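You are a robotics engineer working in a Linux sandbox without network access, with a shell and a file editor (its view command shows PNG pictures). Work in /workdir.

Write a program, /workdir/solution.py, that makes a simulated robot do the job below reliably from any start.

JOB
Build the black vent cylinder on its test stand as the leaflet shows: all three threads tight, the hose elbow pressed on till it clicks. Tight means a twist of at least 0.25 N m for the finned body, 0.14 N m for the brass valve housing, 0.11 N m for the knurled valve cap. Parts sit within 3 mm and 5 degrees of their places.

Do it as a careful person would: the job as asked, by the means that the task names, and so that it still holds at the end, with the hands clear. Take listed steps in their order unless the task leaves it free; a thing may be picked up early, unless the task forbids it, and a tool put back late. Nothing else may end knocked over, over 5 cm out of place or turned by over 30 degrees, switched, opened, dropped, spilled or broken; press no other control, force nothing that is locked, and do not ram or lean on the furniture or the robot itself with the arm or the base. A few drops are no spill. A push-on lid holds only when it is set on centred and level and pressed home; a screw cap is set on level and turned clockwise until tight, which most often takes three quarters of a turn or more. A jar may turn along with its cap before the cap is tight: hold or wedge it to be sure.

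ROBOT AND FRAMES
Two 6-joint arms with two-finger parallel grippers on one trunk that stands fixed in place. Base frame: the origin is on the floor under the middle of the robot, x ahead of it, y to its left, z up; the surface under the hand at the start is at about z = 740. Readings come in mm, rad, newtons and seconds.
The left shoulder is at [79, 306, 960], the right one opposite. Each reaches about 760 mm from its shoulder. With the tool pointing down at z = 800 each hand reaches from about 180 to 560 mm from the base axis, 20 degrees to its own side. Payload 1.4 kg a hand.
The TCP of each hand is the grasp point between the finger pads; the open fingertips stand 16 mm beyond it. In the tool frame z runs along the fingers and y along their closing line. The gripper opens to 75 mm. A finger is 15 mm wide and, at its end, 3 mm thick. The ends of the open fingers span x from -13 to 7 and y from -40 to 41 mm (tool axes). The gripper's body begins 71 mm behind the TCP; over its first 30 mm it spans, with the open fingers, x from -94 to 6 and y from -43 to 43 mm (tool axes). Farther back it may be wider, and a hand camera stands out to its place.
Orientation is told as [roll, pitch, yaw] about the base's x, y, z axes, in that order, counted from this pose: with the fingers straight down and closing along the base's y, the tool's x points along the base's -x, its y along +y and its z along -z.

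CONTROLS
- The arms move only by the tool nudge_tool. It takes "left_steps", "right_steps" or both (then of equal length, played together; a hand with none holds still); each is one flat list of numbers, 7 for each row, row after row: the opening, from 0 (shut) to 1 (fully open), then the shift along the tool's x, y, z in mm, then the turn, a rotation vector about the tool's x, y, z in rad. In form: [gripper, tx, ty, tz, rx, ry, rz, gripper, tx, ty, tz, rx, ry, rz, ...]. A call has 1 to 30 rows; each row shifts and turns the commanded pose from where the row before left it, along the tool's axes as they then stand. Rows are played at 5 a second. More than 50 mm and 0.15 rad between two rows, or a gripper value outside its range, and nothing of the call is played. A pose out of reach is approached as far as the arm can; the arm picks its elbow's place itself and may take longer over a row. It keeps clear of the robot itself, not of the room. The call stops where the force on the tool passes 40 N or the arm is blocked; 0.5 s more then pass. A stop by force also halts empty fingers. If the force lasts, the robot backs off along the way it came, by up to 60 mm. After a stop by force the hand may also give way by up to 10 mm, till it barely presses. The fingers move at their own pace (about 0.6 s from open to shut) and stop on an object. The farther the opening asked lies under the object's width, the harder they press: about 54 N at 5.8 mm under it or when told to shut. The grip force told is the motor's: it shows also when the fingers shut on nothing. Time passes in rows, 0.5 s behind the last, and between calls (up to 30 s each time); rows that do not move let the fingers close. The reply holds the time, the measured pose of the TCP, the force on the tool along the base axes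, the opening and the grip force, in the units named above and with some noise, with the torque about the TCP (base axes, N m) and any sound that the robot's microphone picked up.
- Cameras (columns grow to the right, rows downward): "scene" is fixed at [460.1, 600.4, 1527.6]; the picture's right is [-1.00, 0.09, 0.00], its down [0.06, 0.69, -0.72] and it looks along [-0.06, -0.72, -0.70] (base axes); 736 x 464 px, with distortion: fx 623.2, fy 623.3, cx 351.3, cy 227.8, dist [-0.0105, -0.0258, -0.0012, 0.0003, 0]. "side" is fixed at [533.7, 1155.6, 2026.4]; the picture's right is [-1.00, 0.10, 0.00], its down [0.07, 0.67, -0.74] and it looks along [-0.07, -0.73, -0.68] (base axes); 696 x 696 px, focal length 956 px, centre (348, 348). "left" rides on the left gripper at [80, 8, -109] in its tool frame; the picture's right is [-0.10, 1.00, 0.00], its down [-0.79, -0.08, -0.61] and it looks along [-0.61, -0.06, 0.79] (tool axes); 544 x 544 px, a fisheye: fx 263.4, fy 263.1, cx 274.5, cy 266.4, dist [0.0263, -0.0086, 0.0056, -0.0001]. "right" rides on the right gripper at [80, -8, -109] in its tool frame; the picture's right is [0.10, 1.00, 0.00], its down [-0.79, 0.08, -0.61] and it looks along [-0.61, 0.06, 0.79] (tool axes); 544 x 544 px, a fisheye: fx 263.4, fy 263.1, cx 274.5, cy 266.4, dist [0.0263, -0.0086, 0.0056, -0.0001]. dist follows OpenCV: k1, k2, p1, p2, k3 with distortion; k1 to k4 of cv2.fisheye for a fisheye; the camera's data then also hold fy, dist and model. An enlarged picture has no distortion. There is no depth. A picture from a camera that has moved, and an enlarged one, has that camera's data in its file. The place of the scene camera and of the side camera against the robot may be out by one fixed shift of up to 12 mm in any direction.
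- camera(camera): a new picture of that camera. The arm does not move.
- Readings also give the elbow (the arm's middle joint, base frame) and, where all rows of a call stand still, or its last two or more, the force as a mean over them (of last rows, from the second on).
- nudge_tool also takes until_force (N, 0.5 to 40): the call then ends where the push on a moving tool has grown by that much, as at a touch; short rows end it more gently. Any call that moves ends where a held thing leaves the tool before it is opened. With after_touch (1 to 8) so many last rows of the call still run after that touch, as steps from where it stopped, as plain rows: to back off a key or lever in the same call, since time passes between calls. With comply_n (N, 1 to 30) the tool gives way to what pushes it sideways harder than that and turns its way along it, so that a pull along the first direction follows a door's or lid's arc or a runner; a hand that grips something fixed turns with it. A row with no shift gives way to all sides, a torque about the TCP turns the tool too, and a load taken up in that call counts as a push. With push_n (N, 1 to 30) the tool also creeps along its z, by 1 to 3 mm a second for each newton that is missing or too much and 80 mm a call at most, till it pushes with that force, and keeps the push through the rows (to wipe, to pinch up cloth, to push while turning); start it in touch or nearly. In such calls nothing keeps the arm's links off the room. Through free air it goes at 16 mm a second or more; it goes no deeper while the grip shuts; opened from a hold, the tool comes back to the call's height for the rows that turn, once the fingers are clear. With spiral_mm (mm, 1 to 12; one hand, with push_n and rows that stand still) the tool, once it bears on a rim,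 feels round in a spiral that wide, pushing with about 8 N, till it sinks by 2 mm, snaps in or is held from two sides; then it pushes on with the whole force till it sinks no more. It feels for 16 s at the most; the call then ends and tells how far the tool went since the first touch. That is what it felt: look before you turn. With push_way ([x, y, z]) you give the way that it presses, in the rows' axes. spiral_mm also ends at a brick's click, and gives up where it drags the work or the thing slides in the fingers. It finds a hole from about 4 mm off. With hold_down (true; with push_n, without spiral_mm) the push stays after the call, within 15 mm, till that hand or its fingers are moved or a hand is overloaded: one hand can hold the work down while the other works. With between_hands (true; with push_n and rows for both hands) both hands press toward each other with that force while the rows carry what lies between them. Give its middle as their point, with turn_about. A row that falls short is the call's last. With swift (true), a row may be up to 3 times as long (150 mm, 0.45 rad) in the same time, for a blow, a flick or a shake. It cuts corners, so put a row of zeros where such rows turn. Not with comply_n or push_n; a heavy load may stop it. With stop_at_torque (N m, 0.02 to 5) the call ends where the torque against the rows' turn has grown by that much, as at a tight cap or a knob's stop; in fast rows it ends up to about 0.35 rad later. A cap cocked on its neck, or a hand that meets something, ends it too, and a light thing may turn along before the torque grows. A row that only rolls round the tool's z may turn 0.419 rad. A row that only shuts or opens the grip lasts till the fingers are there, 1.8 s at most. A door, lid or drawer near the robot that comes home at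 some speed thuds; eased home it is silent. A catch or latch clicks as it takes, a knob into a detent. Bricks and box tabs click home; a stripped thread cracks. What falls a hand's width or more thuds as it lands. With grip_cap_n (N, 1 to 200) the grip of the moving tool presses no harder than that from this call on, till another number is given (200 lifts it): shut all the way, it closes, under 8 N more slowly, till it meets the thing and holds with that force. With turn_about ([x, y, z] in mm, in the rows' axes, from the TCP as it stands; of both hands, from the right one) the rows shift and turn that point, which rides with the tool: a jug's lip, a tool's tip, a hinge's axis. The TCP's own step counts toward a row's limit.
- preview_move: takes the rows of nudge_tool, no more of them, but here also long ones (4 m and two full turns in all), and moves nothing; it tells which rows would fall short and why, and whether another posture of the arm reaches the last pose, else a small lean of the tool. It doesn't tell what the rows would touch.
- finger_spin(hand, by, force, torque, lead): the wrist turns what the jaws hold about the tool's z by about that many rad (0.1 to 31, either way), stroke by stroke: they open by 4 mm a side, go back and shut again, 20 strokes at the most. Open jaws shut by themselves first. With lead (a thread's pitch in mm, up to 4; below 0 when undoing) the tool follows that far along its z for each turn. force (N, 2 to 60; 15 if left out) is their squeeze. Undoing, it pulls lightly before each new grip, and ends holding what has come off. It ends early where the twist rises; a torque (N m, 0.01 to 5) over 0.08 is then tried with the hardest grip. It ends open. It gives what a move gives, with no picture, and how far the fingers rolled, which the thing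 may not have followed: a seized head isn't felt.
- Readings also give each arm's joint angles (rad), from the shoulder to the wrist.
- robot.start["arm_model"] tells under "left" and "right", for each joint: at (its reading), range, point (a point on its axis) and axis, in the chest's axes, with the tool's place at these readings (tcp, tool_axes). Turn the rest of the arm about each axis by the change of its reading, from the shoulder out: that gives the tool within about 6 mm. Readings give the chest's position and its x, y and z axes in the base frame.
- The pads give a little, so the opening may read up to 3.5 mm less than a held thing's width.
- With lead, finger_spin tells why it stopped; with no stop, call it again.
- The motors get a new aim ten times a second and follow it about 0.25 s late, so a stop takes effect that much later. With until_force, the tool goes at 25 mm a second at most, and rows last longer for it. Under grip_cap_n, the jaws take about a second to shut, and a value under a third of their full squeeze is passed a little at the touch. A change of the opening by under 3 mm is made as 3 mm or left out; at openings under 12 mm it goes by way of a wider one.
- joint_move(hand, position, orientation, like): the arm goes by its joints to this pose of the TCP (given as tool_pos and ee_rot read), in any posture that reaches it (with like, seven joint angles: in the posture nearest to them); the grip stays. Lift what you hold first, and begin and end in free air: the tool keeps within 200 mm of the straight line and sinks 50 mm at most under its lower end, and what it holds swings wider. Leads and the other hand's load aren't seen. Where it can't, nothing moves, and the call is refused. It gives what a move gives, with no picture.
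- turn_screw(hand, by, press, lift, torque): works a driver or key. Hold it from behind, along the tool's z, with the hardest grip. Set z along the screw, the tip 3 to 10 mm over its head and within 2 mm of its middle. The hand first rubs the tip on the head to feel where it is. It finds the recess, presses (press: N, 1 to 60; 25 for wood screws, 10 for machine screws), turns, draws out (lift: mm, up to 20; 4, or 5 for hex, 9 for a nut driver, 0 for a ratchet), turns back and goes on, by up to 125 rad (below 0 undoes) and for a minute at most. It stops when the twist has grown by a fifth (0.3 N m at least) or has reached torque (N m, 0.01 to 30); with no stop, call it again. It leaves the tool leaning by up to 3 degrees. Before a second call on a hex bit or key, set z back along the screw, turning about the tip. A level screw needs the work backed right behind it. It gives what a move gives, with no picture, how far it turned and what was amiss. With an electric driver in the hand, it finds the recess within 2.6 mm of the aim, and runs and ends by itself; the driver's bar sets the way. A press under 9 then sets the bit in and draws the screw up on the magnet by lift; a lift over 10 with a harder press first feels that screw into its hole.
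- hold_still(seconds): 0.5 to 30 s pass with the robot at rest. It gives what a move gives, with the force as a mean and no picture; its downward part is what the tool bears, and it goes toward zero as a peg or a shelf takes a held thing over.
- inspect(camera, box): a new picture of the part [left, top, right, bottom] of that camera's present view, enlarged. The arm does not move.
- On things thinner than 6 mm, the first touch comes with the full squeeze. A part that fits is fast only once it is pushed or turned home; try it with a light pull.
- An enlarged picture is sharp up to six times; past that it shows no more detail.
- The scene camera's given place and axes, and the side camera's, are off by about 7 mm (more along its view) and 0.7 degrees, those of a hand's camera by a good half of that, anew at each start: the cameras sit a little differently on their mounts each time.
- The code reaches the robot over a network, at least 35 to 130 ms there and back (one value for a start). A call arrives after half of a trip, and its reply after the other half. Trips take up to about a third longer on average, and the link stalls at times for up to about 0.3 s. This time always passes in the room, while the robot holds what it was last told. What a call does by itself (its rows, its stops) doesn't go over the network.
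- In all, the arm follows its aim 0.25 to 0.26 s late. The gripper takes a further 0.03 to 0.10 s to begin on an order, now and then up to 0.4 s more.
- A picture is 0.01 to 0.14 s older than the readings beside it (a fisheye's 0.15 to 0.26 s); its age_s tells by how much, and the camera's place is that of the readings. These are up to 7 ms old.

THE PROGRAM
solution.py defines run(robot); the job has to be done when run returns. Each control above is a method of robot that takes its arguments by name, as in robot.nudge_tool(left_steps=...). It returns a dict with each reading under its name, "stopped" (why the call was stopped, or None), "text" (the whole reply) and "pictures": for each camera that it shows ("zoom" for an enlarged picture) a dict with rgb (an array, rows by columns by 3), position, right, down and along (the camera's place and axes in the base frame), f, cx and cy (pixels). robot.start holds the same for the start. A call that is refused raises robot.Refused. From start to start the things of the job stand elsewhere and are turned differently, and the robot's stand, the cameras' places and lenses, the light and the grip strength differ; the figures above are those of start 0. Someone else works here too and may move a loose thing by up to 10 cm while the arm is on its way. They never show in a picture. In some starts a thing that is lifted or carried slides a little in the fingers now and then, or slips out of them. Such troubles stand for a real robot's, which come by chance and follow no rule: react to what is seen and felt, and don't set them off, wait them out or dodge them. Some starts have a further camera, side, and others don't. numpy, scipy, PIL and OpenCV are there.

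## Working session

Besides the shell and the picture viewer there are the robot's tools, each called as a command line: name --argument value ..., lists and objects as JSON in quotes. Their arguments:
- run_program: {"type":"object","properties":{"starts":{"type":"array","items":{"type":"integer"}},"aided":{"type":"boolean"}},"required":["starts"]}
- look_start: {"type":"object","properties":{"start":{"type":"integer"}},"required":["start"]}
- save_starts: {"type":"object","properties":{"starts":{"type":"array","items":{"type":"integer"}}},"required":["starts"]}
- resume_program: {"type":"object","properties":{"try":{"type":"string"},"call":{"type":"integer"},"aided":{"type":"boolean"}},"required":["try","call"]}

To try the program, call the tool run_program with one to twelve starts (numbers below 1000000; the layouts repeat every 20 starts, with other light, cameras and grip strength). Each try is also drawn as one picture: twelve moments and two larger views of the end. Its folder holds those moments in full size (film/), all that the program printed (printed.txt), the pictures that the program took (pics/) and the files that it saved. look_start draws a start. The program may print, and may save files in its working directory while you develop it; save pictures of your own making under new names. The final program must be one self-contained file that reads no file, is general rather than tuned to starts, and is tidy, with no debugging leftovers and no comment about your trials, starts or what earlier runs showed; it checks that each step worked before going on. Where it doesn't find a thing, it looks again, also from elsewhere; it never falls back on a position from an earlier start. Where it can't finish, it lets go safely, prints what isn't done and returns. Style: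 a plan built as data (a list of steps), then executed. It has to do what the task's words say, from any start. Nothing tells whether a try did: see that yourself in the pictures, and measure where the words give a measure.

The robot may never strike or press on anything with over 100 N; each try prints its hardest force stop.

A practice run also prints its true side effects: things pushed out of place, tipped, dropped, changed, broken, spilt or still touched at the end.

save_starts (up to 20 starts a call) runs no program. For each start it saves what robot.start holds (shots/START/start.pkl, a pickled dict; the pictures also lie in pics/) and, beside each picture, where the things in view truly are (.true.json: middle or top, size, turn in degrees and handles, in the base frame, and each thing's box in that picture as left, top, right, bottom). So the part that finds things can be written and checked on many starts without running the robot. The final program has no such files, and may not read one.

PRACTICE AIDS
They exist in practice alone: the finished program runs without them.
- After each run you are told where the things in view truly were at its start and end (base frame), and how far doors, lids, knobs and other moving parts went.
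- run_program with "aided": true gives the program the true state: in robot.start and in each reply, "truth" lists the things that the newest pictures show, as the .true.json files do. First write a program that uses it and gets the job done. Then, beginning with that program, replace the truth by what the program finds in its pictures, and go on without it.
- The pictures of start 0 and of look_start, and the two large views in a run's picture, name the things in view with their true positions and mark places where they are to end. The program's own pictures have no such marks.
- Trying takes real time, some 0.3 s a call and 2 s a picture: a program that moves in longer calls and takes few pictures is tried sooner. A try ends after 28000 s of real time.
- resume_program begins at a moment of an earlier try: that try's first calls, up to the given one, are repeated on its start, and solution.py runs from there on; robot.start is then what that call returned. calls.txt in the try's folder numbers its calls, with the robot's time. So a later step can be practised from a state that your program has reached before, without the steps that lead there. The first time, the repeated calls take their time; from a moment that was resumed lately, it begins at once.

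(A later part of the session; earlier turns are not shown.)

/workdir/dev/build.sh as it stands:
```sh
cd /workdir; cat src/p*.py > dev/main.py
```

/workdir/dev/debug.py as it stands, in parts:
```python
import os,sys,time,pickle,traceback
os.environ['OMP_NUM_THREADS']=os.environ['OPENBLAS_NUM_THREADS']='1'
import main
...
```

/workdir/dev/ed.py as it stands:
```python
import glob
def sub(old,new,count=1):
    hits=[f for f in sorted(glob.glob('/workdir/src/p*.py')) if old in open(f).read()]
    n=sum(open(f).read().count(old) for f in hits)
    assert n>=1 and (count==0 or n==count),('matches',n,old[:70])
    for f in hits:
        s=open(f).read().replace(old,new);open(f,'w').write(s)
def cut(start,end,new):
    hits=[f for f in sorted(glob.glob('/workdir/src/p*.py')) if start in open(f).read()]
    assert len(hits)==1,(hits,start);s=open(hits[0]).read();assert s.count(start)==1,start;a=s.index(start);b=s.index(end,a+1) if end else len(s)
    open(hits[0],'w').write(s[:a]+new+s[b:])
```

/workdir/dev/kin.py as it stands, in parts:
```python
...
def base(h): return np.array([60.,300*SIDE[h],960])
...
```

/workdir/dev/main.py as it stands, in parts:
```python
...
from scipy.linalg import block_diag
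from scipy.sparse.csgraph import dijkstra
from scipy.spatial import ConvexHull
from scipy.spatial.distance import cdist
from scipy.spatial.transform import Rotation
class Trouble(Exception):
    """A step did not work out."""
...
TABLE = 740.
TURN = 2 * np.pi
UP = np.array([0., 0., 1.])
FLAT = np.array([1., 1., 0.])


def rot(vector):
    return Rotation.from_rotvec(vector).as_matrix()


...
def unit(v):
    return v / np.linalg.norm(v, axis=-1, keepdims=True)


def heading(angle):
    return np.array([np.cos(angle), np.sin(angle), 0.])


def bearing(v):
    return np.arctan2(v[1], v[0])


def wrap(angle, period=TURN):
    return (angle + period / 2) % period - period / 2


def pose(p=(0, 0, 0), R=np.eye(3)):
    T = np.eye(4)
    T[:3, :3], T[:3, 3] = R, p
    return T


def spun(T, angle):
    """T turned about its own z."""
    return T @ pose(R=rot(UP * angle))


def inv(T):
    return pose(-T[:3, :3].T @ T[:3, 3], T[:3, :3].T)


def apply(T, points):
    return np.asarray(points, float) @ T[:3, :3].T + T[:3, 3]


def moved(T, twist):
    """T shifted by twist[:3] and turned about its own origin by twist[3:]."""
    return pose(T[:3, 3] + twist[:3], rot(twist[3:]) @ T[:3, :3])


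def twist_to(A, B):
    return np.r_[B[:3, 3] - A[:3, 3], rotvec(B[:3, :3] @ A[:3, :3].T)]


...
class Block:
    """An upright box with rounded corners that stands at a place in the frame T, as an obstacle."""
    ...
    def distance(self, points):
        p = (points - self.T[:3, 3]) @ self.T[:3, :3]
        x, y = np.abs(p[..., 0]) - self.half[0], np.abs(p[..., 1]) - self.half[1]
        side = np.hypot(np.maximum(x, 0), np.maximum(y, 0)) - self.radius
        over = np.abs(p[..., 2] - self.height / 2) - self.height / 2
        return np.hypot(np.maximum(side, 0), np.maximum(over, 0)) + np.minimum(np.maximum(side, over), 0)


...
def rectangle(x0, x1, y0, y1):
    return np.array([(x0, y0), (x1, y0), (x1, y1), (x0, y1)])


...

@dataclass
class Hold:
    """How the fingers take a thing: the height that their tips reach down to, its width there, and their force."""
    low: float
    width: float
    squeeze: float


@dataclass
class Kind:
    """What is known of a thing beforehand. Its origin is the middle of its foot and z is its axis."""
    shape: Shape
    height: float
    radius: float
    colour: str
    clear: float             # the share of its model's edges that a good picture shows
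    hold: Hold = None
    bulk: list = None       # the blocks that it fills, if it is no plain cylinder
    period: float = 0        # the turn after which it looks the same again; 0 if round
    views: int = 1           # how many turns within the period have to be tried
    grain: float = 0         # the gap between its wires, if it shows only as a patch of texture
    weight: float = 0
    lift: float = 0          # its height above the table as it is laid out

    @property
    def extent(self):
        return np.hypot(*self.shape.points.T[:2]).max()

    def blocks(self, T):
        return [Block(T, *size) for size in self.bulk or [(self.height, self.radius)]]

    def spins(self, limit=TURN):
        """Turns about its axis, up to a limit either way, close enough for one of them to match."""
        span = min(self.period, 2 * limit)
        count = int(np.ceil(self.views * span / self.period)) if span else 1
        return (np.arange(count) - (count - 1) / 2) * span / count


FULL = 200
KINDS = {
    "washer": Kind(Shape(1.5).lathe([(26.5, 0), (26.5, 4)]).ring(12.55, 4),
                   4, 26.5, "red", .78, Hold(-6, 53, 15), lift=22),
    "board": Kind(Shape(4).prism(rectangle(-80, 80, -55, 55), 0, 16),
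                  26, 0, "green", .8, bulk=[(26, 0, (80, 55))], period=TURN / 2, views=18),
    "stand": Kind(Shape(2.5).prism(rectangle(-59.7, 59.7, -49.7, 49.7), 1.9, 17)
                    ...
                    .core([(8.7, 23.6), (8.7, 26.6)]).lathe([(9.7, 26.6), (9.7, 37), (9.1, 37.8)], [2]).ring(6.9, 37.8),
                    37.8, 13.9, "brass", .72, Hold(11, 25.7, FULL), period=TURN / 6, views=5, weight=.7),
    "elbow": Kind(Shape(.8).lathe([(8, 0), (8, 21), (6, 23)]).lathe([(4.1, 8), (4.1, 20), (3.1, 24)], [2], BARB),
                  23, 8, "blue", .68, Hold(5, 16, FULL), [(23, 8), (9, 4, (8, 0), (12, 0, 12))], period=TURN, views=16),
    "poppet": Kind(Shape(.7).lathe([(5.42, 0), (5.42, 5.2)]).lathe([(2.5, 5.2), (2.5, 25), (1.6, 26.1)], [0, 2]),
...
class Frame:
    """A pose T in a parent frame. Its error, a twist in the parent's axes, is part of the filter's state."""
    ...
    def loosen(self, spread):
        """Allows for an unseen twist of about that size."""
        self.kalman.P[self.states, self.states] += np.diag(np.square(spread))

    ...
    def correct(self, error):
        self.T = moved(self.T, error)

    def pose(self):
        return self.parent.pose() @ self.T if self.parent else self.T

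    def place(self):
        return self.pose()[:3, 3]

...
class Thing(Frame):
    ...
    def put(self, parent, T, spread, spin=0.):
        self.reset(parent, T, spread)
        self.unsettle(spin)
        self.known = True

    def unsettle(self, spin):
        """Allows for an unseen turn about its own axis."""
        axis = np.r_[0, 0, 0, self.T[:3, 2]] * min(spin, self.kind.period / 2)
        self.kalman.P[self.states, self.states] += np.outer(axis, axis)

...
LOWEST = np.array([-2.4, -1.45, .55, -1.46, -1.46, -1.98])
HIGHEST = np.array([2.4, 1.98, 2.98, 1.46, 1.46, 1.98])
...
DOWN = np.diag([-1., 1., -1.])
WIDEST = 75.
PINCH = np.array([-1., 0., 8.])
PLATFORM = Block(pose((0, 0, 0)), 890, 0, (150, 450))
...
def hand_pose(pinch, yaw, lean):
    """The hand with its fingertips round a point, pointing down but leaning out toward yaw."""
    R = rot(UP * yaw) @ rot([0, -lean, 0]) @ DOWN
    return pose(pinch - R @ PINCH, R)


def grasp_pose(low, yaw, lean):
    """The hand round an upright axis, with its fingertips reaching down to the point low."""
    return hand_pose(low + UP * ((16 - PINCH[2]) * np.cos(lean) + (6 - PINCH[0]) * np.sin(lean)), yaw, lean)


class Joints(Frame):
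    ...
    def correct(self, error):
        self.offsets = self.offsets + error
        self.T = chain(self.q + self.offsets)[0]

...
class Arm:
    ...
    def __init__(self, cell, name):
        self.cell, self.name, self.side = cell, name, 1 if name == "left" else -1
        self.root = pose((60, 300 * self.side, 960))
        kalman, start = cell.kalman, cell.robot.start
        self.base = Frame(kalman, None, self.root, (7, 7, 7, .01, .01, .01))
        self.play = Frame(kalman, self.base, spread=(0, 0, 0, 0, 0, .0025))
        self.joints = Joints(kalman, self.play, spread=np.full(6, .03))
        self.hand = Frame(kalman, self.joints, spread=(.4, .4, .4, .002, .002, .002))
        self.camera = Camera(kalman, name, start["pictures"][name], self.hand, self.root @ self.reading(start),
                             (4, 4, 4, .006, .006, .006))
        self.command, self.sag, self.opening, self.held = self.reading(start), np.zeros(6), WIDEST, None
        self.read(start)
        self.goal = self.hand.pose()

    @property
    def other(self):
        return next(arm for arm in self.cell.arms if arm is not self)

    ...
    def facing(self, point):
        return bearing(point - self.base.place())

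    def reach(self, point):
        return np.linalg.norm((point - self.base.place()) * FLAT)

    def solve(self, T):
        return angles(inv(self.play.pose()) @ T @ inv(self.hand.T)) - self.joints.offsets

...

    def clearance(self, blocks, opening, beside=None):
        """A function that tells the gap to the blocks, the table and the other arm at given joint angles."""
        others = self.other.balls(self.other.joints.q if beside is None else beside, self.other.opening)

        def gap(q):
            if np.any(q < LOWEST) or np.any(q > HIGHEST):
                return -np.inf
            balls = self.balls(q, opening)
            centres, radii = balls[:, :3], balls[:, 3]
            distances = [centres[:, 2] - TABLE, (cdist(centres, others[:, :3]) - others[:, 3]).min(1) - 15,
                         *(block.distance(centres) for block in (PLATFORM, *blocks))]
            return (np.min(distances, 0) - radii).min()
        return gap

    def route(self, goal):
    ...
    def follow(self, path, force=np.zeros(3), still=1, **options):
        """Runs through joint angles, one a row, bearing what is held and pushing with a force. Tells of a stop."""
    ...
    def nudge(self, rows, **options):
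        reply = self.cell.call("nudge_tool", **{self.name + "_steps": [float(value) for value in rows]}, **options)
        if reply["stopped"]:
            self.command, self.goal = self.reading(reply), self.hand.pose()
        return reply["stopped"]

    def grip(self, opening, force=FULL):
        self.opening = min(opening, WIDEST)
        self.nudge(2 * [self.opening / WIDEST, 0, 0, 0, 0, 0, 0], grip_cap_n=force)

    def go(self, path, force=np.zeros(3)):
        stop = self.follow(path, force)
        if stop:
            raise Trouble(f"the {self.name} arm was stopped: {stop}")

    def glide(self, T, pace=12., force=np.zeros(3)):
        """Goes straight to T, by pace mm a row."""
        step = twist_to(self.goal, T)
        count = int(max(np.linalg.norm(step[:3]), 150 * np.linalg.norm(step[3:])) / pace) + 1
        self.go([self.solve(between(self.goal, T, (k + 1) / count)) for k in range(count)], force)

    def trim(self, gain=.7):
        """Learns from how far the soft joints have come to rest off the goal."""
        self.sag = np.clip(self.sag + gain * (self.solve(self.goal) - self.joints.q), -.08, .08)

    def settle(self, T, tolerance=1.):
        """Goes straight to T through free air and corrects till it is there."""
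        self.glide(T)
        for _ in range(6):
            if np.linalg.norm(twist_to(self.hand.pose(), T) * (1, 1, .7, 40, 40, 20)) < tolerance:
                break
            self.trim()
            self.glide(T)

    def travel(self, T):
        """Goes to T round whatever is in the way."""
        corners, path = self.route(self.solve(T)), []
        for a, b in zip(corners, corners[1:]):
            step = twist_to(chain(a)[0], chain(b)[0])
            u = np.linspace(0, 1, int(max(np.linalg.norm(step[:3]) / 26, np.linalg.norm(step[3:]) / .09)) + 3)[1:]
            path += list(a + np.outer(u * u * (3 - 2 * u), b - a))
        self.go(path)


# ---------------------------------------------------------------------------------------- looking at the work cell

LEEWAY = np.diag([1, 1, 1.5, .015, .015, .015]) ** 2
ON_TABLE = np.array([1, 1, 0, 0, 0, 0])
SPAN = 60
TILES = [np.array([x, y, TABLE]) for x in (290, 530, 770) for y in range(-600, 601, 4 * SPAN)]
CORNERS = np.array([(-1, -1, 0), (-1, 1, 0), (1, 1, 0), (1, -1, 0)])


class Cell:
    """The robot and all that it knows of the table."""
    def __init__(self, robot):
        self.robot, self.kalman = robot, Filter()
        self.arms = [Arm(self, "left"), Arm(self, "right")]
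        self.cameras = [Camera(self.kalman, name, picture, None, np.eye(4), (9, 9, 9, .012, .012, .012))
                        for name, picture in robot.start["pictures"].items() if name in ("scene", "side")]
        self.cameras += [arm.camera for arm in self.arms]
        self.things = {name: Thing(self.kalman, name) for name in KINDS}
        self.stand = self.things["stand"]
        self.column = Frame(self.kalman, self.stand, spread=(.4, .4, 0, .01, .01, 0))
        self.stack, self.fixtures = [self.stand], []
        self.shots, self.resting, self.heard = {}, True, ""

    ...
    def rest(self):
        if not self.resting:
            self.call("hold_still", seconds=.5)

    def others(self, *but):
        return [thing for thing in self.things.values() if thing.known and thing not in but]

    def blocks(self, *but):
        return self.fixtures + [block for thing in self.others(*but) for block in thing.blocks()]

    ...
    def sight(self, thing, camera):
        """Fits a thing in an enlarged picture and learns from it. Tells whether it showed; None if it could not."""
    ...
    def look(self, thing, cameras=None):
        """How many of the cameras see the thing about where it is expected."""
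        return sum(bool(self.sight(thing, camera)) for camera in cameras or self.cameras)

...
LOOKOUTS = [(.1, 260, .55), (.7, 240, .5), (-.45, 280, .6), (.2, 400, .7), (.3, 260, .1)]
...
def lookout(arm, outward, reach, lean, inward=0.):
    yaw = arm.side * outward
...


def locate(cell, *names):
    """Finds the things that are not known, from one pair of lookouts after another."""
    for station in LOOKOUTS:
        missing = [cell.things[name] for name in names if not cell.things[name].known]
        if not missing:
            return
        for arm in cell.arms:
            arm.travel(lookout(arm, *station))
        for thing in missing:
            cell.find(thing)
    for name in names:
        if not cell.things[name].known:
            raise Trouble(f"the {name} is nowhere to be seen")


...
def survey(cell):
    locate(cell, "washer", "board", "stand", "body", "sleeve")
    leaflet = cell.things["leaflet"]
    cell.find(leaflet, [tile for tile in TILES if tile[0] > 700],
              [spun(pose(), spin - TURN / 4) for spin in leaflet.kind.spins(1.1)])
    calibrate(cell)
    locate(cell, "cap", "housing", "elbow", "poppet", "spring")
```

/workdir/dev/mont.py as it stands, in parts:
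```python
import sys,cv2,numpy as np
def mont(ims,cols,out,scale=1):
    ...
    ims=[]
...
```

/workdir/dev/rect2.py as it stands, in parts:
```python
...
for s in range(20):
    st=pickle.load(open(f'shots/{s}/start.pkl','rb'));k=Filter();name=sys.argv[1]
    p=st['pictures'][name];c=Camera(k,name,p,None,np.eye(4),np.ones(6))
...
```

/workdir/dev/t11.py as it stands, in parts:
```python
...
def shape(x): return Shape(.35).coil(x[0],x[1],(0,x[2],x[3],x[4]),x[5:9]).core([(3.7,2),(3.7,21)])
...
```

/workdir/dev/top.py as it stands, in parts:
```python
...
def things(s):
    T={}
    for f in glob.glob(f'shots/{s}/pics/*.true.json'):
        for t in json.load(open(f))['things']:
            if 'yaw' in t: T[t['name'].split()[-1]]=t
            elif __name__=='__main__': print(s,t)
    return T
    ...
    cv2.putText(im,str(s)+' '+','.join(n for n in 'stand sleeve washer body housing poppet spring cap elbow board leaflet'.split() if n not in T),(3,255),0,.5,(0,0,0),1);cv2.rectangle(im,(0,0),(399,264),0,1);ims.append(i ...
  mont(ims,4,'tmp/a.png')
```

```bash
cd /workdir; cat > src/p8_handling.py <<'E'
# -------------------------------------------------------------------------------------- taking and setting down

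HOVER = 25.


def raised(T, height):
    return pose(UP * height) @ T


def best_spin(arm, grasp, places, blocks):
    """(effort, spin) for the turn about its axis in which a thing is best brought to places in that grasp."""
    gap = arm.clearance(blocks, arm.opening, dip=15)
    return min((arm.effort(gap, *(spun(T, spin) @ grasp for T in places)), spin) for spin in ALL_ROUND)


def best_grasp(cell, thing, places=(), shifts=()):
    """(arm, hand pose in the thing's frame) that suit the thing here, at places and at shifts; None if none do."""
    hold, options = thing.kind.hold, []
    shifts = [shift + UP * rise for shift in (0, *shifts) for rise in (0, thing.kind.headroom + HOVER)]
    for arm in cell.arms:
        gap = arm.clearance(cell.blocks(thing), hold.opening, dip=15)
        for lean in np.arange(.05, 1, .11):
            grasps = [grasp_pose(UP * hold.low, yaw, lean) for yaw in hold.yaws]
            efforts = [arm.effort(gap, *(pose(shift) @ thing.pose() @ G for shift in shifts)) for G in grasps]
            effort, grasp = min(efforts) + abs(lean - .3), grasps[np.argmin(efforts)]
            if places and np.isfinite(effort):
                effort += best_spin(arm, grasp, places, cell.blocks(thing, *cell.stack))[0]
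            options.append((effort, arm, grasp))
    effort, arm, grasp = min(options, key=lambda option: option[0])
    return (arm, grasp) if np.isfinite(effort) else None


def close_on(arm, thing, grasp):
    """Comes down round a thing that stands on the table and shuts the fingers on it."""
    cell, hold = arm.cell, thing.kind.hold
    arm.grip(hold.opening)
    arm.travel(raised(thing.pose() @ grasp, thing.kind.headroom + HOVER))
    for height, tolerance in ((thing.kind.headroom + 8, 2.5), (4, 2.), (0, 1.)):
        thing.loosen(.5 * ON_TABLE)
        if cell.sight(thing, arm.camera) is False and not cell.look(thing):
            raise Trouble(f"the {thing.name} is no longer where it stood")
        arm.settle(raised(thing.pose() @ grasp, height), tolerance)
    arm.grip(0, hold.squeeze)
    if not hold.fits(arm.width):
        raise Trouble(f"the fingers missed the {thing.name}")


def follow_load(arm, cameras):
    """Looks how the held thing sits in the fingers by now."""
    thing = arm.held
    for slide in (1, 4, 10):
        if not thing.kind.hold.fits(arm.width):
            break
        thing.loosen(slide * np.array([.4, .03, .5, .002, .015, .002]))
        thing.unsettle(.02 * slide)
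        if arm.cell.look(thing, cameras if slide == 1 else None):
            return
    raise Trouble(f"the {thing.name} does not show in the fingers")


def pick(arm, thing, grasp):
    close_on(arm, thing, grasp)
    origin, T = thing.pose(), inv(arm.hand.pose()) @ thing.pose()
    T = moved(T, np.r_[0, -T[1, 3], 0, np.cross(T[:3, 2], T[:3, 2] * (1, 0, 1))])
    thing.put(arm.hand, T, (1, .25, 1, .006, .03, .006), spin=.3)
    arm.held = thing
    arm.glide(raised(arm.goal, 45))
    if origin[2, 3] > TABLE + 15:
        arm.cell.fixtures.append(Block(origin, 26, 28, at=-UP * thing.kind.lift))
    follow_load(arm, None)


def fetch(cell, thing, places):
    """Picks a thing up so that it can be brought to the places, by way of the table if no arm reaches both."""
    take_stock(cell)
    choice = best_grasp(cell, thing, places)
    if not choice:
        set_aside(cell, thing, [cell.stand.place()], cell.arms)
        choice = best_grasp(cell, thing, places)
    if not choice:
        raise Trouble(f"no hand can bring the {thing.name} to the stand")
    pick(choice[0], thing, choice[1])
    return choice[0]


def let_go(arm, parent, T, spread):
    """Leaves the held thing at T in a parent frame and lifts the hand off it."""
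    thing = arm.held
    arm.glide(arm.goal, force=-UP * thing.kind.weight)
    arm.held = None
    arm.grip(thing.kind.hold.opening)
    thing.put(parent, T, spread, spin=.1)
    arm.glide(raised(arm.goal, thing.kind.headroom + HOVER))


def set_down(arm, spot):
    cell, thing = arm.cell, arm.held
    lift = max(0, -thing.kind.hold.low)
    places = [pose(spot + UP * height) for height in (lift, 45)]
    T = spun(pose(spot), best_spin(arm, inv(thing.T), places, cell.blocks(thing))[1])
    arm.travel(raised(T, 45) @ inv(thing.T))
    for height in (20, 6):
        follow_load(arm, None)
        arm.settle(raised(T, lift + height) @ inv(thing.T), 1.5)
    arm.glide(raised(T, lift - 3) @ inv(thing.T), pace=3)
    let_go(arm, None, T, 3 * ON_TABLE)
    if not cell.look(thing):
        raise Trouble(f"the {thing.name} does not stand where it was set down")


def on_table(cell, points, margin):
    """Which points lie among the things, where the table is sure to be."""
    outline = np.vstack([apply(thing.pose(), thing.kind.shape.points) for thing in cell.others() if not thing.parent])
    cell.outline = np.vstack([cell.outline, outline[ConvexHull(outline[:, :2]).vertices]])
    sides = ConvexHull(cell.outline[:, :2]).equations
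    return (points[:, :2] @ sides[:, :2].T + sides[:, 2]).max(1) < margin


def free_spots(cell, thing, avoid, arms):
    """Places on the table for a thing, the best first: away from other things and the points to avoid."""
    spots = np.array([(x, y, TABLE) for x in range(220, 660, 20) for y in range(-560, 561, 20)])
    spots = spots[on_table(cell, spots, 20)]
    room = np.min([block.distance(spots + 10 * UP) for block in cell.blocks(thing)]
                  + [cdist(spots, avoid).min(1) - 85 - .3 * thing.kind.height], 0) - thing.kind.radius
    stretch = np.max([np.abs(arm.reach(spots) - 400) for arm in arms], 0)
    cost = np.maximum(stretch, 80) - 3 * np.minimum(room, 50) - .3 * np.minimum(room, 120)
    return [spots[k] for k in np.argsort(cost) if room[k] > 12]


def set_aside(cell, thing, avoid, arms):
    for spot in free_spots(cell, thing, avoid, arms)[:40:4]:
        choice = best_grasp(cell, thing, [pose(spot + UP * height) for height in (thing.kind.lift / 2, 45)])
        if choice:
            pick(choice[0], thing, choice[1])
            set_down(choice[0], spot)
            return take_stock(cell)
    raise Trouble(f"the {thing.name} cannot be set aside")


# ---------------------------------------------------------------------------------------------- siting the stand

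def site_costs(cell, points):
    """How badly each point would serve as the place of the stand, for one hand that turns and one that holds."""
    fixed = cell.blocks(cell.stand, *(thing for thing in cell.loose() if not thing.kind.lift))
    costs = []
    for turner in cell.arms:
        near, far = turner.reach(points), turner.other.reach(points)
        back = unit((turner.other.base.place() - points) * FLAT)
        room = np.max([np.min([block.distance(points + 155 * back @ rot(UP * turn) + 22 * UP) for block in fixed], 0)
                       for turn in (-.4, 0, .4)], 0)
        excess = [2 * (near - 470), 9 * (near - 515), 2 * (350 - near), far - 540, 9 * (far - 650), 2 * (460 - far),
                  8 * (45 - room)]
        costs.append(np.maximum(excess, 0).sum(0))
    return np.min(costs, 0)


def way_to_site(cell):
    """The way along which to slide the stand to a good place, and the parts that stand in that way."""
    start = cell.stand.place()
    shifts = np.array([(x, y, 0) for x in range(-400, 201, 10) for y in range(-400, 401, 10)])
    shifts = shifts[on_table(cell, start + shifts, 5)]
    origin = np.abs(shifts).sum(1).argmin()
    pairs = KDTree(shifts).query_pairs(15, output_type="ndarray")
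    a, b = np.vstack([pairs, pairs[:, ::-1]]).T
    weights = .25 * np.linalg.norm(shifts[a] - shifts[b], axis=1) + 50 * (a == origin)
    footprint, zones = Block(raised(cell.stand.pose(), -200), 700, 0, (60, 50)), {}
    for thing in cell.others(cell.stand):
        points = apply(thing.pose(), thing.kind.shape.points[::len(thing.kind.shape.points) // 70])
        gaps = footprint.distance(points - shifts[:, None]).min(1)
        margin = 13 + .3 * min(thing.kind.height, 130)
        zone = zones[thing] = gaps < min(margin, gaps[origin] - 1)
        movable = thing in cell.loose() and not thing.kind.lift
        weights += (110 if movable else 1e5) * (zone[b] & ~zone[a]) + np.clip(margin + 10 - gaps[b], 0, 10) / 10
    lengths, before = dijkstra(csr_matrix((weights, (a, b)), 2 * [len(shifts)]), indices=origin,
                               return_predecessors=True)
    way = [np.argmin(lengths + site_costs(cell, start + shifts))]
    while way[0] != origin:
        way.insert(0, before[way[0]])
    return start + shifts[way], [thing for thing, zone in zones.items() if zone[way].any()]


def slide_stand(cell, way):
    """Draws the stand along by its pipe, bearing part of its weight."""
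    stand = cell.stand
    choice = best_grasp(cell, stand, shifts=way[::-4] - way[0])
    if not choice and len(way) > 4:
        return slide_stand(cell, way[:len(way) * 2 // 3])
    if not choice:
        raise Trouble("no hand can take hold of the stand")
    arm = choice[0]
    close_on(arm, stand, choice[1])
    grip, anchor, pull = arm.goal, apply(arm.hand.pose(), PINCH), 3.
    for point in way[::-2][::-1]:
        for _ in range(12):
            direction = unit((point - stand.place()) * FLAT + 1e-9)
            arm.glide(pose(point - way[0]) @ grip, pace=7, force=8 * UP + pull * direction)
            shift = (apply(arm.hand.pose(), PINCH) - anchor) * FLAT
            stand.T, anchor = pose(shift) @ stand.T, anchor + shift
            stand.loosen((2, 2, 0, 0, 0, .02))
            lag = (point - stand.place()) @ direction
            pull = np.clip(pull + .12 * lag, 0, 16)
            if lag < 8:
                break
        else:
            raise Trouble("the stand does not slide")
    arm.glide(pose((stand.place() - way[0]) * FLAT) @ grip)
    arm.grip(WIDEST)
    arm.glide(raised(arm.goal, stand.kind.headroom + HOVER))


def site_stand(cell):
    for _ in range(10):
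        take_stock(cell)
        way, blockers = way_to_site(cell)
        if len(way) < 3:
            return
        for thing in sorted(blockers, key=lambda thing: -thing.kind.height):
            set_aside(cell, thing, way, [min(cell.arms, key=lambda arm: arm.reach(thing.place()))])
        if not blockers:
            slide_stand(cell, way)
    raise Trouble("the stand does not come to a good place")


E
cat > src/p9_build.py <<'E'
# ----------------------------------------------------------------------------------------------------- building

def take_watch(arm, point):
    """Brings the idle hand's camera near a point."""
    gap, yaw = arm.clearance(arm.cell.blocks(), WIDEST), arm.facing(point)
    for back, up, aside in itertools.product((130, 170, 220), (50, 100, 150), (0, .35)):
        T = hand_pose(point - back * heading(yaw - arm.side * aside) + up * UP, yaw, .75)
        if gap(arm.solve(T)) > 30:
            arm.grip(WIDEST)
            return arm.travel(T)


class Mating:
    """A held part on its way down the axis of the part that guides it."""

    def __init__(self, arm, guide, spin):
        self.arm, self.part, self.guide, self.spin = arm, arm.held, guide, spin

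    def aim(self, height):
        return spun(self.guide.pose(), self.spin) @ pose(UP * height) @ inv(self.part.T)

    def offset(self):
        return apply(inv(self.guide.pose()), self.part.place())

    def watch(self):
        cell, cameras = self.arm.cell, [self.arm.other.camera, self.arm.camera]
        if not cell.look(self.guide, cameras):
            cell.look(self.guide.parent or self.guide)
        follow_load(self.arm, cameras)

    def line_up(self, height):
        for _ in range(4):
            self.arm.settle(self.aim(height), .8)
            self.watch()
            if np.linalg.norm(twist_to(self.arm.goal, self.aim(height)) * (1, 1, .5, 30, 30, 0)) < .7:
                return

    def press(self, depth, force):
        """Goes down by depth from where the part is, keeping it on the axis."""
        height = self.offset()[2]
        self.arm.trim(self.aim(height), .5)
        self.arm.glide(self.aim(height - depth), pace=3, force=-UP * force)
        return height - self.offset()[2]

    def wiggle(self, force):
        T = self.arm.goal
        path = [pose(2.5 * np.sin(a / 4) * heading(a)) @ T for a in np.linspace(0, 2 * TURN, 16)]
        self.arm.go([self.arm.solve(T) for T in path], -UP * force)

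    def sink(self, entry, release, firmest):
        """Lets the part down, feeling its way. Tells whether it got as deep as release."""
        force, wiggles = 0., 0
        while self.offset()[2] > release:
            height = self.offset()[2]
            if self.press(np.clip(min(entry - height, height - release), 2.5, 8), force) > .8:
                force = max(force - 1, 0)
            elif force < firmest:
                force += firmest / 3
            elif wiggles == 2:
                return False
            else:
                self.wiggle(force)
                self.watch()
                wiggles += 1
            if self.offset()[2] <= release:
                self.arm.cell.stir()
                self.watch()
        return True

    def turn(self, angle):
        spins, height, path = self.spin - np.linspace(0, angle, 10), self.offset()[2], []
        for self.spin in spins:
            path.append(self.arm.solve(self.aim(height)))
        self.arm.follow(path, -UP * (3 + self.part.kind.weight), stop_at_torque=.3)

    def snap(self):
        cell = self.arm.cell
        cell.heard = ""
        for force in (6, 11, 15, 18, 21, 24, 27, 30, 33):
            self.press(.5, force)
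            if "snap" in cell.heard:
                return
        raise Trouble(f"the {self.part.name} did not click")


def check_seat(cell, part, height, tolerance):
    cell.stir()
    part.loosen((.2, .2, 1.5, .005, .005, 0))
    cell.look(part.parent)
    if not cell.look(part) or np.linalg.norm(part.T[:3, 3] - UP * height) > tolerance:
        raise Trouble(f"the {part.name} does not sit in its place")


def mount(cell, part, guide, stops, release, rest, firmest=3., turn=0., snaps=False):
    """Lets a part down the axis of a guide. Heights are those of its foot over the guide's foot.

    It is lined up over each of the stops and let go at release, from where it comes to rest.
    """
    part, guide = cell.things[part], cell.things[guide]
    if part not in cell.stack:
        top = stops[0] + HOVER
        places = [guide.pose() @ spun(pose(UP * z), -a) for z, a in ((top, 0), (release, 0), (release, turn))]
        arm = fetch(cell, part, places)
        mating = Mating(arm, guide, best_spin(arm, inv(part.T), places, cell.blocks(part, *cell.stack))[1])
        arm.travel(mating.aim(top))
        take_watch(arm.other, apply(guide.pose(), UP * stops[0]))
        mating.watch()
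        for _ in range(4):
            for height in (stops[0] + 7, *stops):
                mating.line_up(height + 3)
            if mating.sink(stops[-1], release, firmest):
                break
        else:
            raise Trouble(f"the {part.name} does not go onto the {guide.name}")
        if turn:
            mating.turn(turn)
        if snaps:
            mating.snap()
        cell.stack.append(part)
        let_go(arm, guide, spun(pose(UP * rest), mating.spin), (.3, .3, 1, .01, .01, 0))
    check_seat(cell, part, rest, 2.5)


def brace_pose(part, yaw, back=0.):
    """The hand lying nearly level round a part of the stack, or drawn back from there."""
    return hand_pose(apply(part.pose(), UP * 38) - (2 + back) * heading(yaw) + UP * back * .8, yaw, 1.21)


def stroke_pose(part, hold, yaw, lean):
    return grasp_pose(apply(part.pose(), UP * hold.low), yaw, lean)


def plan_strokes(cell, part, hold, braced):
    """The arm that turns, its lean, the yaws between which it can swing, and the yaw of the hand that holds."""
    options, blocks = [], cell.blocks(*cell.stack)
    for turner in cell.arms:
        holder = turner.other
        gap = holder.clearance(blocks, WIDEST, dip=15)
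        effort, yaw = min((holder.effort(gap, *(brace_pose(braced, yaw, back) for back in (0, 30, 60))), yaw)
                          for yaw in holder.facing(part.place()) + np.linspace(-.9, .9, 13))
        if np.isinf(effort):
            continue
        gap = turner.clearance(blocks, hold.opening, beside=holder.solve(brace_pose(braced, yaw)))
        yaws = turner.facing(part.place()) + np.linspace(-1.6, 1.6, 17)
        for lean in np.arange(.05, .7, .11):
            free = [turner.effort(gap, *(raised(stroke_pose(part, hold, a, lean), z) for z in (-6, 40))) < 2 for a in yaws]
            for is_free, run in itertools.groupby(zip(free, yaws), key=lambda entry: entry[0]):
                span = [a for _, a in run]
                if is_free and len(span) > 3:
                    options.append((effort + 2 * abs(lean - .2) - np.ptp(span), turner, lean, span[0], span[-1], yaw))
    if not options:
        raise Trouble(f"the two hands cannot get at the {part.name}")
    return min(options, key=lambda option: option[0])[1:]


def stroke(arm, part, hold, lean, yaws, pitch, torque):
    """Grips a part and turns it through the yaws. Tells how far it went and whether the twist stopped it."""
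    arm.settle(stroke_pose(part, hold, yaws[0], lean), 1.5)
    arm.grip(0)
    if not hold.fits(arm.width):
        raise Trouble(f"the fingers missed the {part.name}")
    before = arm.hand.pose()
    path = [raised(stroke_pose(part, hold, yaw, lean), pitch * (yaw - yaws[0]) / TURN) for yaw in yaws]
    stop = arm.follow([arm.solve(T) for T in path], -2 * UP, stop_at_torque=torque)
    turned = wrap(bearing(before[:3, 1]) - bearing(arm.hand.pose()[:3, 1]) - 2) + 2
    if stop:
        arm.glide(arm.goal)
    arm.grip(hold.opening)
    part.T = spun(part.T, -turned)
    part.unsettle(.2)
    return turned, bool(stop and "torque" in stop)


def screw(cell, part, hold, braced, pitch, home, torque):
    """One hand holds the braced part while the other turns a part down to home, till it meets the torque."""
    part, braced = cell.things[part], cell.things[braced]
    park(cell)
    turner, lean, last, first, side = plan_strokes(cell, part, hold, braced)
    holder = turner.other
    holder.grip(WIDEST)
    holder.travel(brace_pose(braced, side, 60))
    holder.retreat = holder.goal
    cell.look(braced)
    for back in (45, 10, 0):
        holder.settle(brace_pose(braced, side, back), 1.5)
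    holder.grip(0)
    if not braced.kind.hold.fits(holder.width):
        raise Trouble(f"the fingers missed the {braced.name}")
    turner.grip(hold.opening)
    yaw, stops = (first + last) / 2, 0
    turner.travel(raised(stroke_pose(part, hold, yaw, lean), 45))
    turner.retreat = turner.goal
    cell.stir()
    cell.look(part)
    turner.settle(raised(stroke_pose(part, hold, yaw, lean), 30), 2.5)
    turner.glide(raised(stroke_pose(part, hold, yaw, lean), 2))
    allowance = 5 * TURN
    while stops < 2 and allowance > 0:
        start = first - ((first - hold.yaws - bearing(part.pose()[:3, 0])) % TURN).min()
        turner.go([turner.solve(raised(stroke_pose(part, hold, a, lean), 1)) for a in [*np.arange(yaw, start, .14), start]])
        pace = .12 if part.T[2, 3] > home + pitch else .05
        turned, stopped = stroke(turner, part, hold, lean, np.arange(start, last, -pace), pitch, torque)
        yaw, allowance, stops = start - turned, allowance - max(turned, .3), (stops + 1) * stopped
        part.T = raised(part.T, -min(pitch * turned / TURN, max(part.T[2, 3] - home, 0)))
        part.loosen((0, 0, .3, 0, 0, 0))
        cell.stir()
        cell.look(part, [turner.camera])
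    turner.go([turner.solve(raised(stroke_pose(part, hold, a, lean), 2)) for a in np.linspace(yaw, (first + last) / 2, 12)])
    turner.withdraw()
    holder.withdraw()
    check_seat(cell, part, home, 1.5)


# --------------------------------------------------------------------------------------------------------- plan

BOSS = Hold(111.5, 34, FULL)
HEXAGON = Hold(13, 25.7, FULL, ALL_ROUND[::4])
KNURL = Hold(9, 26, FULL)

PLAN = [
    ("find the parts", survey, {}),
    ("bring the stand within reach of both hands", site_stand, {}),
    ("slide the sleeve over the pipe", mount,
     dict(part="sleeve", guide="stand", stops=[60], release=21.5, rest=20, firmest=4.5)),
    ("lay the washer over the stud", mount, dict(part="washer", guide="sleeve", stops=[72], release=66, rest=58)),
    ("start the finned body on the stud", mount,
     dict(part="body", guide="sleeve", stops=[72], release=69, rest=68, firmest=6., turn=1.)),
    ("screw the finned body tight", screw, dict(part="body", hold=BOSS, braced="sleeve", pitch=2, home=62, torque=.5)),
    ("start the brass housing in the body", mount,
     dict(part="housing", guide="body", stops=[123], release=118, rest=117, turn=1.)),
    ("screw the brass housing tight", screw,
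     dict(part="housing", hold=HEXAGON, braced="body", pitch=1.25, home=113, torque=.35)),
    ("drop in the poppet, head down", mount,
     dict(part="poppet", guide="housing", stops=[38], release=29, rest=24, firmest=1.5)),
    ("set the spring over the poppet", mount,
     dict(part="spring", guide="poppet", stops=[26], release=12, rest=5, firmest=1.5)),
    ("start the cap on the housing", mount,
     dict(part="cap", guide="housing", stops=[52, 38], release=36.4, rest=35.5, turn=1.)),
    ("screw the cap tight", screw, dict(part="cap", hold=KNURL, braced="body", pitch=1.25, home=32, torque=.28)),
    ("press the hose elbow on till it clicks", mount,
     dict(part="elbow", guide="cap", stops=[34], release=28, rest=24, snaps=True)),
    ("clear the hands", park, {}),
]


def recover(cell):
    """Frees both hands after a step has gone wrong."""
    for arm in sorted(cell.arms, key=lambda arm: -arm.goal[2, 3]):
        if arm.held and not arm.held.kind.hold.fits(arm.width):
            arm.held.known, arm.held = False, None
        arm.withdraw()
    park(cell)
    for arm in cell.arms:
        if arm.held:
            set_down(arm, free_spots(cell, arm.held, [cell.stand.place()], [arm])[0])


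def run(robot):
    cell = Cell(robot)
    for number, (title, skill, arguments) in enumerate(PLAN):
        for attempt in range(ATTEMPTS):
            try:
                if attempt:
                    recover(cell)
                skill(cell, **arguments)
                break
            except Trouble as trouble:
                print(f"{title}: {trouble}")
        else:
            print("Not done: " + "; ".join(step[0] for step in PLAN[number:]))
            return
    print("The vent cylinder is built.")


ATTEMPTS = 4
E
cd dev; python - <<'E'
from ed import *
sub("from scipy.sparse.csgraph import dijkstra\nfrom scipy.spatial import ConvexHull\n","from scipy.sparse import csr_matrix\nfrom scipy.sparse.csgraph import dijkstra\nfrom scipy.spatial import ConvexHull, KDTree\n")
sub("FLAT = np.array([1., 1., 0.])\n","FLAT = np.array([1., 1., 0.])\nALL_ROUND = np.arange(24) * TURN / 24\n")
cut("@dataclass\nclass Hold:","@dataclass\nclass Kind",'''class Hold:
    """How the fingers take a thing: how low their tips reach, its width there, their force and from which yaws."""

    def __init__(self, low, width, squeeze, yaws=ALL_ROUND):
        self.low, self.width, self.squeeze, self.yaws = low, width, squeeze, yaws
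        self.opening = min(width + 20, WIDEST)

    def fits(self, width):
        return -min(4, .6 * self.width) < width - self.width < 2.5


''')
sub("WIDEST = 75.\n","")
sub("FULL = 200\n","FULL = 200\nWIDEST = 75.\n")
sub("Hold(11, 25.7, FULL)","Hold(11, 25.7, FULL, ALL_ROUND[::4])")
sub("Hold(5, 16, FULL)","Hold(5, 16, FULL, ALL_ROUND[abs(np.sin(ALL_ROUND)) < .6])")
sub("    def blocks(self, T):\n",'''    @property
    def headroom(self):
        return self.height - self.hold.low

    def blocks(self, T):
''')
sub("return np.linalg.norm((point - self.base.place()) * FLAT)","return np.linalg.norm((point - self.base.place()) * FLAT, axis=-1)")
sub("def clearance(self, blocks, opening, beside=None):","def clearance(self, blocks, opening, beside=None, dip=0.):")
sub("distances = [centres[:, 2] - TABLE, ","distances = [centres[:, 2] - TABLE + dip, ")
sub("            return (np.min(distances, 0) - radii).min()\n        return gap\n",'''            return (np.min(distances, 0) - radii).min() if (distances[0] - radii).min() > dip - 2 else -np.inf
        return gap

    def effort(self, gap, *poses):
        """How cramped the worst of some poses is, by its gap and the joints' limits; infinite if it cannot be had."""
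        worst = 0
        for q in map(self.solve, poses):
            room, play = gap(q), np.minimum(q - LOWEST, HIGHEST - q)
            if room < 2 or play.min() < .05:
                return np.inf
            worst = max(worst, max(18 - room, 0) / 8 + 4 * np.maximum(.4 - play, 0).sum() + .15 * np.abs(q[4:]).sum())
        return worst
''')
sub('''    def trim(self, gain=.7):
        """Learns from how far the soft joints have come to rest off the goal."""
        self.sag = np.clip(self.sag + gain * (self.solve(self.goal) - self.joints.q), -.08, .08)''','''    def trim(self, T, gain=.7):
        """Learns from how far the soft joints have come to rest off T."""
        self.sag = np.clip(self.sag + gain * (self.solve(T) - self.joints.q), -.1, .1)''')
sub("            self.trim()\n","            self.trim(T)\n")
sub('''        self.go(path)

''','''        self.go(path)

    def withdraw(self):
        """Leaves the work by the way that the hand came."""
        if self.retreat is not None:
            self.glide(self.hand.pose())
            if not self.held:
                self.grip(max(self.width + 20, self.opening))
            self.glide(self.retreat)
        self.retreat = None

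''')
sub("        self.goal = self.hand.pose()\n\n    @property","        self.goal, self.retreat = self.hand.pose(), None\n\n    @property")
sub('''        self.opening = min(opening, WIDEST)
        self.nudge(2 * [self.opening / WIDEST, 0, 0, 0, 0, 0, 0], grip_cap_n=force)''','''        if self.opening != min(opening, WIDEST):
            self.opening = min(opening, WIDEST)
            self.nudge(2 * [self.opening / WIDEST, 0, 0, 0, 0, 0, 0], grip_cap_n=force)''')
sub("        self.column = Frame(self.kalman, self.stand, spread=(.4, .4, 0, .01, .01, 0))\n        self.stack, self.fixtures = [self.stand], []","        self.stack, self.fixtures, self.outline = [self.stand], [], np.zeros((0, 3))")
sub("    def blocks(self, *but):\n",'''    def loose(self):
        """The parts that still stand about."""
        return [thing for thing in self.others(*self.stack) if thing.kind.hold and not thing.parent]

    def stir(self):
        """Allows for the stand to have shifted, and for what it bears to have rocked on the pipe."""
        self.stand.loosen((.4, .4, 0, 0, 0, .005))
        for thing in self.stack[1:2]:
            thing.loosen((.2, .2, 0, .006, .006, 0))

    def blocks(self, *but):
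''')
sub("def locate(cell, *names):",'''def park(cell):
    for arm in sorted(cell.arms, key=lambda arm: arm.reach(arm.hand.place())):
        T = lookout(arm, *LOOKOUTS[0])
        if np.linalg.norm(T - arm.goal) > 15:
            arm.travel(T)


def locate(cell, *names):''')
sub('''    locate(cell, "cap", "housing", "elbow", "poppet", "spring")
''','''    locate(cell, "cap", "housing", "elbow", "poppet", "spring")


def take_stock(cell):
    """Makes sure of where the stand and the loose parts are, since someone may have moved one."""
    park(cell)
    for thing in [cell.stand, *cell.loose()]:
        thing.loosen(ON_TABLE)
        results = []
        for camera in sorted(cell.cameras, key=lambda camera: np.linalg.norm(camera.place() - thing.place())):
            if True not in results:
                results.append(cell.sight(thing, camera))
        thing.known = True in results or False not in results
    locate(cell, *(name for name, kind in KINDS.items() if kind.hold))
''')
E
cd ..; sh dev/build.sh; cat > dev/plan.py <<'E'
import sys,pickle,time,os;sys.path.insert(0,'dev')
os.environ['OMP_NUM_THREADS']=os.environ['OPENBLAS_NUM_THREADS']='1'
from main import *
from top import things
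from mont import mont
np.set_printoptions(precision=0,suppress=True)
class R: pass
def make(s):
    r=R();r.start=pickle.load(open(f'shots/{s}/start.pkl','rb'));cell=Cell(r)
    for n,t in things(s).items():
        if n in cell.things:
            th=cell.things[n];th.put(None,spun(pose((*t['centre'][:2],740+th.kind.lift)),np.radians(t['yaw'])),np.zeros(6))
    for a in cell.arms:
        a.joints.q=a.solve(lookout(a,*LOOKOUTS[0]));a.joints.correct(0)
    return cell
def lean(G): return np.arccos(-G[2,2])
if __name__=='__main__':
  ims=[];k=.29
  for s in (map(int,sys.argv[1:]) if sys.argv[1:] else range(20)):
    t0=time.time();cell=make(s);out=[]
    im=np.full((265,400,3),255,np.uint8);px=lambda p:np.int32(np.c_[200-p[:,1]*k,262-p[:,0]*k])
    def draw(t,c): cv2.polylines(im,[cv2.convexHull(px(apply(t.pose(),t.kind.shape.points)))],True,c,1)
    for t in cell.others(): draw(t,(0,0,0))
    for it in range(6):
        way,bl=way_to_site(cell)
        if len(way)<3: break
        for t in sorted(bl,key=lambda t:-t.kind.height):
            for spot in free_spots(cell,t,way,[min(cell.arms,key=lambda a:a.reach(t.place()))])[:40:4]:
                c=best_grasp(cell,t,[pose(spot+UP*h) for h in (0,45)])
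                if c: break
            out.append('MOVE '+t.name+('' if c else ' FAIL'));cv2.polylines(im,[px(np.array([t.place(),spot]))],False,(255,0,0));t.T=pose(spot);draw(t,(255,0,0))
        if not bl:
            c=best_grasp(cell,cell.stand,shifts=way[::-4]-way[0]);out.append('drag %d %s'%(10*len(way),c and (c[0].name[0],round(lean(c[1]),2))))
            cell.stand.T=pose(way[-1]-way[0])@cell.stand.T;cv2.polylines(im,[px(way)],False,(0,0,255));draw(cell.stand,(0,0,255))
    cv2.polylines(im,[cv2.convexHull(px(cell.outline))],True,(0,200,0),1)
    out.append('r %d %d |'%tuple(a.reach(cell.stand.place()) for a in cell.arms))
    for title,skill,A in PLAN:
        if skill is mount:
            p,g=cell.things[A['part']],cell.things[A['guide']]
            places=[g.pose()@spun(pose(UP*z),-a) for z,a in ((A['stops'][0]+HOVER,0),(A['release'],0),(A['release'],A.get('turn',0)))]
            c=best_grasp(cell,p,places);out.append(p.name[:2]+(':%s%.1f'%(c[0].name[0],lean(c[1])) if c else ':RELAY' if best_grasp(cell,p) else ':NONE'))
            if p.kind.lift: cell.fixtures.append(Block(p.pose(),26,28,at=-UP*22))
            p.put(g,pose(UP*A['rest']),np.zeros(6));cell.stack.append(p)
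        if skill is screw:
            p=cell.things[A['part']]
            try: t,l,a,b,y=plan_strokes(cell,p,A['hold'],cell.things[A['braced']]);out.append('[%s%.1f %.1f %.1f]'%(t.name[0],l,b-a,y-t.other.facing(p.place())))
            except Trouble: out.append('[NOSCREW]')
            p.T=pose(UP*A['home'])
    print(s,' '.join(out),'%.0fs'%(time.time()-t0));cv2.putText(im,str(s),(3,255),0,.5,(0,0,0),1);cv2.rectangle(im,(0,0),(399,264),0,1);ims.append(im)
  mont(ims,4,'tmp/a.png')
E
python dev/plan.py
```

```text
0 r 464 387 | sl:l0.4 wa:l0.7 bo:r0.7 [r0.3 2.4 -0.5] ho:r0.4 [NOSCREW] po:r0.5 sp:r0.5 ca:r0.5 [r0.5 0.6 -0.3] el:r0.5 2s
1 r 615 475 | sl:r0.5 wa:l0.7 bo:r0.7 [r0.6 2.0 0.2] ho:r0.6 [NOSCREW] po:r0.6 sp:r0.6 ca:r0.6 [r0.6 0.6 -0.0] el:r0.6 2s
2 r 586 450 | sl:l0.6 wa:l0.6 bo:r0.6 [r0.6 2.4 -0.0] ho:r0.5 [NOSCREW] po:l0.9 sp:r0.6 ca:r0.6 [r0.5 0.6 -0.0] el:r0.6 2s
3 MOVE housing drag 220 ('r', np.float64(0.82)) r 540 457 | sl:r0.3 wa:r0.4 bo:l0.8 [r0.5 2.0 -0.0] ho:r0.5 [NOSCREW] po:r0.6 sp:r0.6 ca:r0.6 [r0.6 0.6 -0.0] el:r0.7 2s
4 MOVE body drag 330 None r 467 535 | sl:r0.4 wa:l0.9 bo:r0.6 [l0.5 2.0 -0.0] ho:l0.5 [NOSCREW] po:l0.6 sp:l0.6 ca:r0.7 [l0.6 0.6 -0.0] el:r0.8 2s
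5 r 344 539 | sl:l0.4 wa:l0.3 bo:l0.3 [l0.2 2.8 -0.0] ho:l0.4 [NOSCREW] po:l0.5 sp:r0.7 ca:l0.7 [l0.6 0.6 -0.0] el:r0.8 2s
6 drag 60 ('l', np.float64(0.38)) r 478 574 | sl:l0.3 wa:l0.3 bo:l0.5 [l0.6 2.0 -0.3] ho:r0.9 [NOSCREW] po:l0.6 sp:r0.8 ca:l0.6 [l0.6 0.6 -0.0] el:l0.6 3s
7 r 332 513 | sl:l0.3 wa:l0.3 bo:l0.3 [l0.2 2.8 -0.0] ho:l0.4 [NOSCREW] po:l0.5 sp:l0.6 ca:r0.7 [l0.6 0.6 -0.0] el:r0.7 2s
8 drag 70 ('l', np.float64(0.27)) r 385 583 | sl:l0.3 wa:l0.3 bo:l0.3 [l0.3 2.4 0.3] ho:l0.6 [NOSCREW] po:l0.6 sp:r0.9 ca:l0.5 [l0.5 0.6 -0.0] el:l0.5 3s
9 drag 50 ('l', np.float64(0.27)) r 465 506 | sl:r0.4 wa:l0.5 bo:l0.4 [l0.5 2.0 -0.0] ho:l0.5 [NOSCREW] po:l0.6 sp:l0.6 ca:l0.7 [r0.6 0.6 0.3] el:r0.7 3s
10 r 322 514 | sl:l0.3 wa:l0.3 bo:l0.4 [l0.1 3.2 0.0] ho:l0.4 [NOSCREW] po:r0.7 sp:r0.7 ca:l0.5 [l0.6 0.6 0.0] el:RELAY 2s
11 drag 130 ('l', np.float64(0.27)) r 305 649 | sl:l0.3 wa:l0.3 bo:l0.3 [l0.2 3.2 -0.3] ho:l0.4 [NOSCREW] po:l0.5 sp:l0.5 ca:l0.5 [l0.4 0.8 -0.0] el:l0.5 2s
12 drag 90 ('l', np.float64(0.27)) r 449 599 | sl:l0.3 wa:l0.3 bo:l0.5 [l0.6 2.4 -0.0] ho:l0.7 [NOSCREW] po:l0.6 sp:r0.9 ca:l0.6 [l0.5 0.6 -0.0] el:r0.9 2s
13 drag 90 ('r', np.float64(0.49)) r 520 467 | sl:l0.4 wa:l0.4 bo:l0.6 [r0.5 2.0 -0.0] ho:r0.7 [NOSCREW] po:r0.6 sp:r0.6 ca:r0.6 [NOSCREW] el:r0.6 2s
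14 MOVE spring drag 120 ('l', np.float64(0.27)) r 354 581 | sl:l0.2 wa:l0.3 bo:l0.3 [l0.3 2.8 -0.0] ho:r0.9 [NOSCREW] po:l0.5 sp:l0.5 ca:l0.5 [l0.4 0.6 -0.0] el:l0.6 3s
15 MOVE sleeve drag 150 ('l', np.float64(0.82)) r 508 588 | sl:l0.4 wa:l0.4 bo:l0.5 [l0.6 1.6 -0.0] ho:l0.6 [NOSCREW] po:l0.6 sp:r0.9 ca:l0.7 [NOSCREW] el:r0.9 2s
16 drag 90 ('r', np.float64(0.38)) r 486 468 | sl:l0.8 wa:l0.3 bo:l0.4 [r0.5 2.0 0.3] ho:l0.5 [NOSCREW] po:r0.5 sp:r0.6 ca:l0.6 [NOSCREW] el:r0.6 2s
17 drag 90 ('l', np.float64(0.27)) r 448 538 | sl:l0.2 wa:l0.3 bo:l0.4 [l0.4 2.0 -0.0] ho:l0.5 [NOSCREW] po:r0.7 sp:r0.7 ca:r0.8 [l0.6 0.6 -0.0] el:l0.6 2s
18 drag 100 ('l', np.float64(0.27)) r 475 607 | sl:l0.3 wa:l0.3 bo:l0.4 [l0.6 2.0 -0.0] ho:NONE [NOSCREW] po:l0.6 sp:l0.6 ca:r0.9 [l0.6 0.6 -0.0] el:r0.9 2s
19 drag 70 ('r', np.float64(0.27)) r 538 449 | sl:r0.3 wa:r0.4 bo:r0.4 [r0.6 2.4 -0.0] ho:r0.5 [NOSCREW] po:r0.5 sp:r0.6 ca:r0.6 [r0.6 0.6 -0.0] el:r0.6 3s
```

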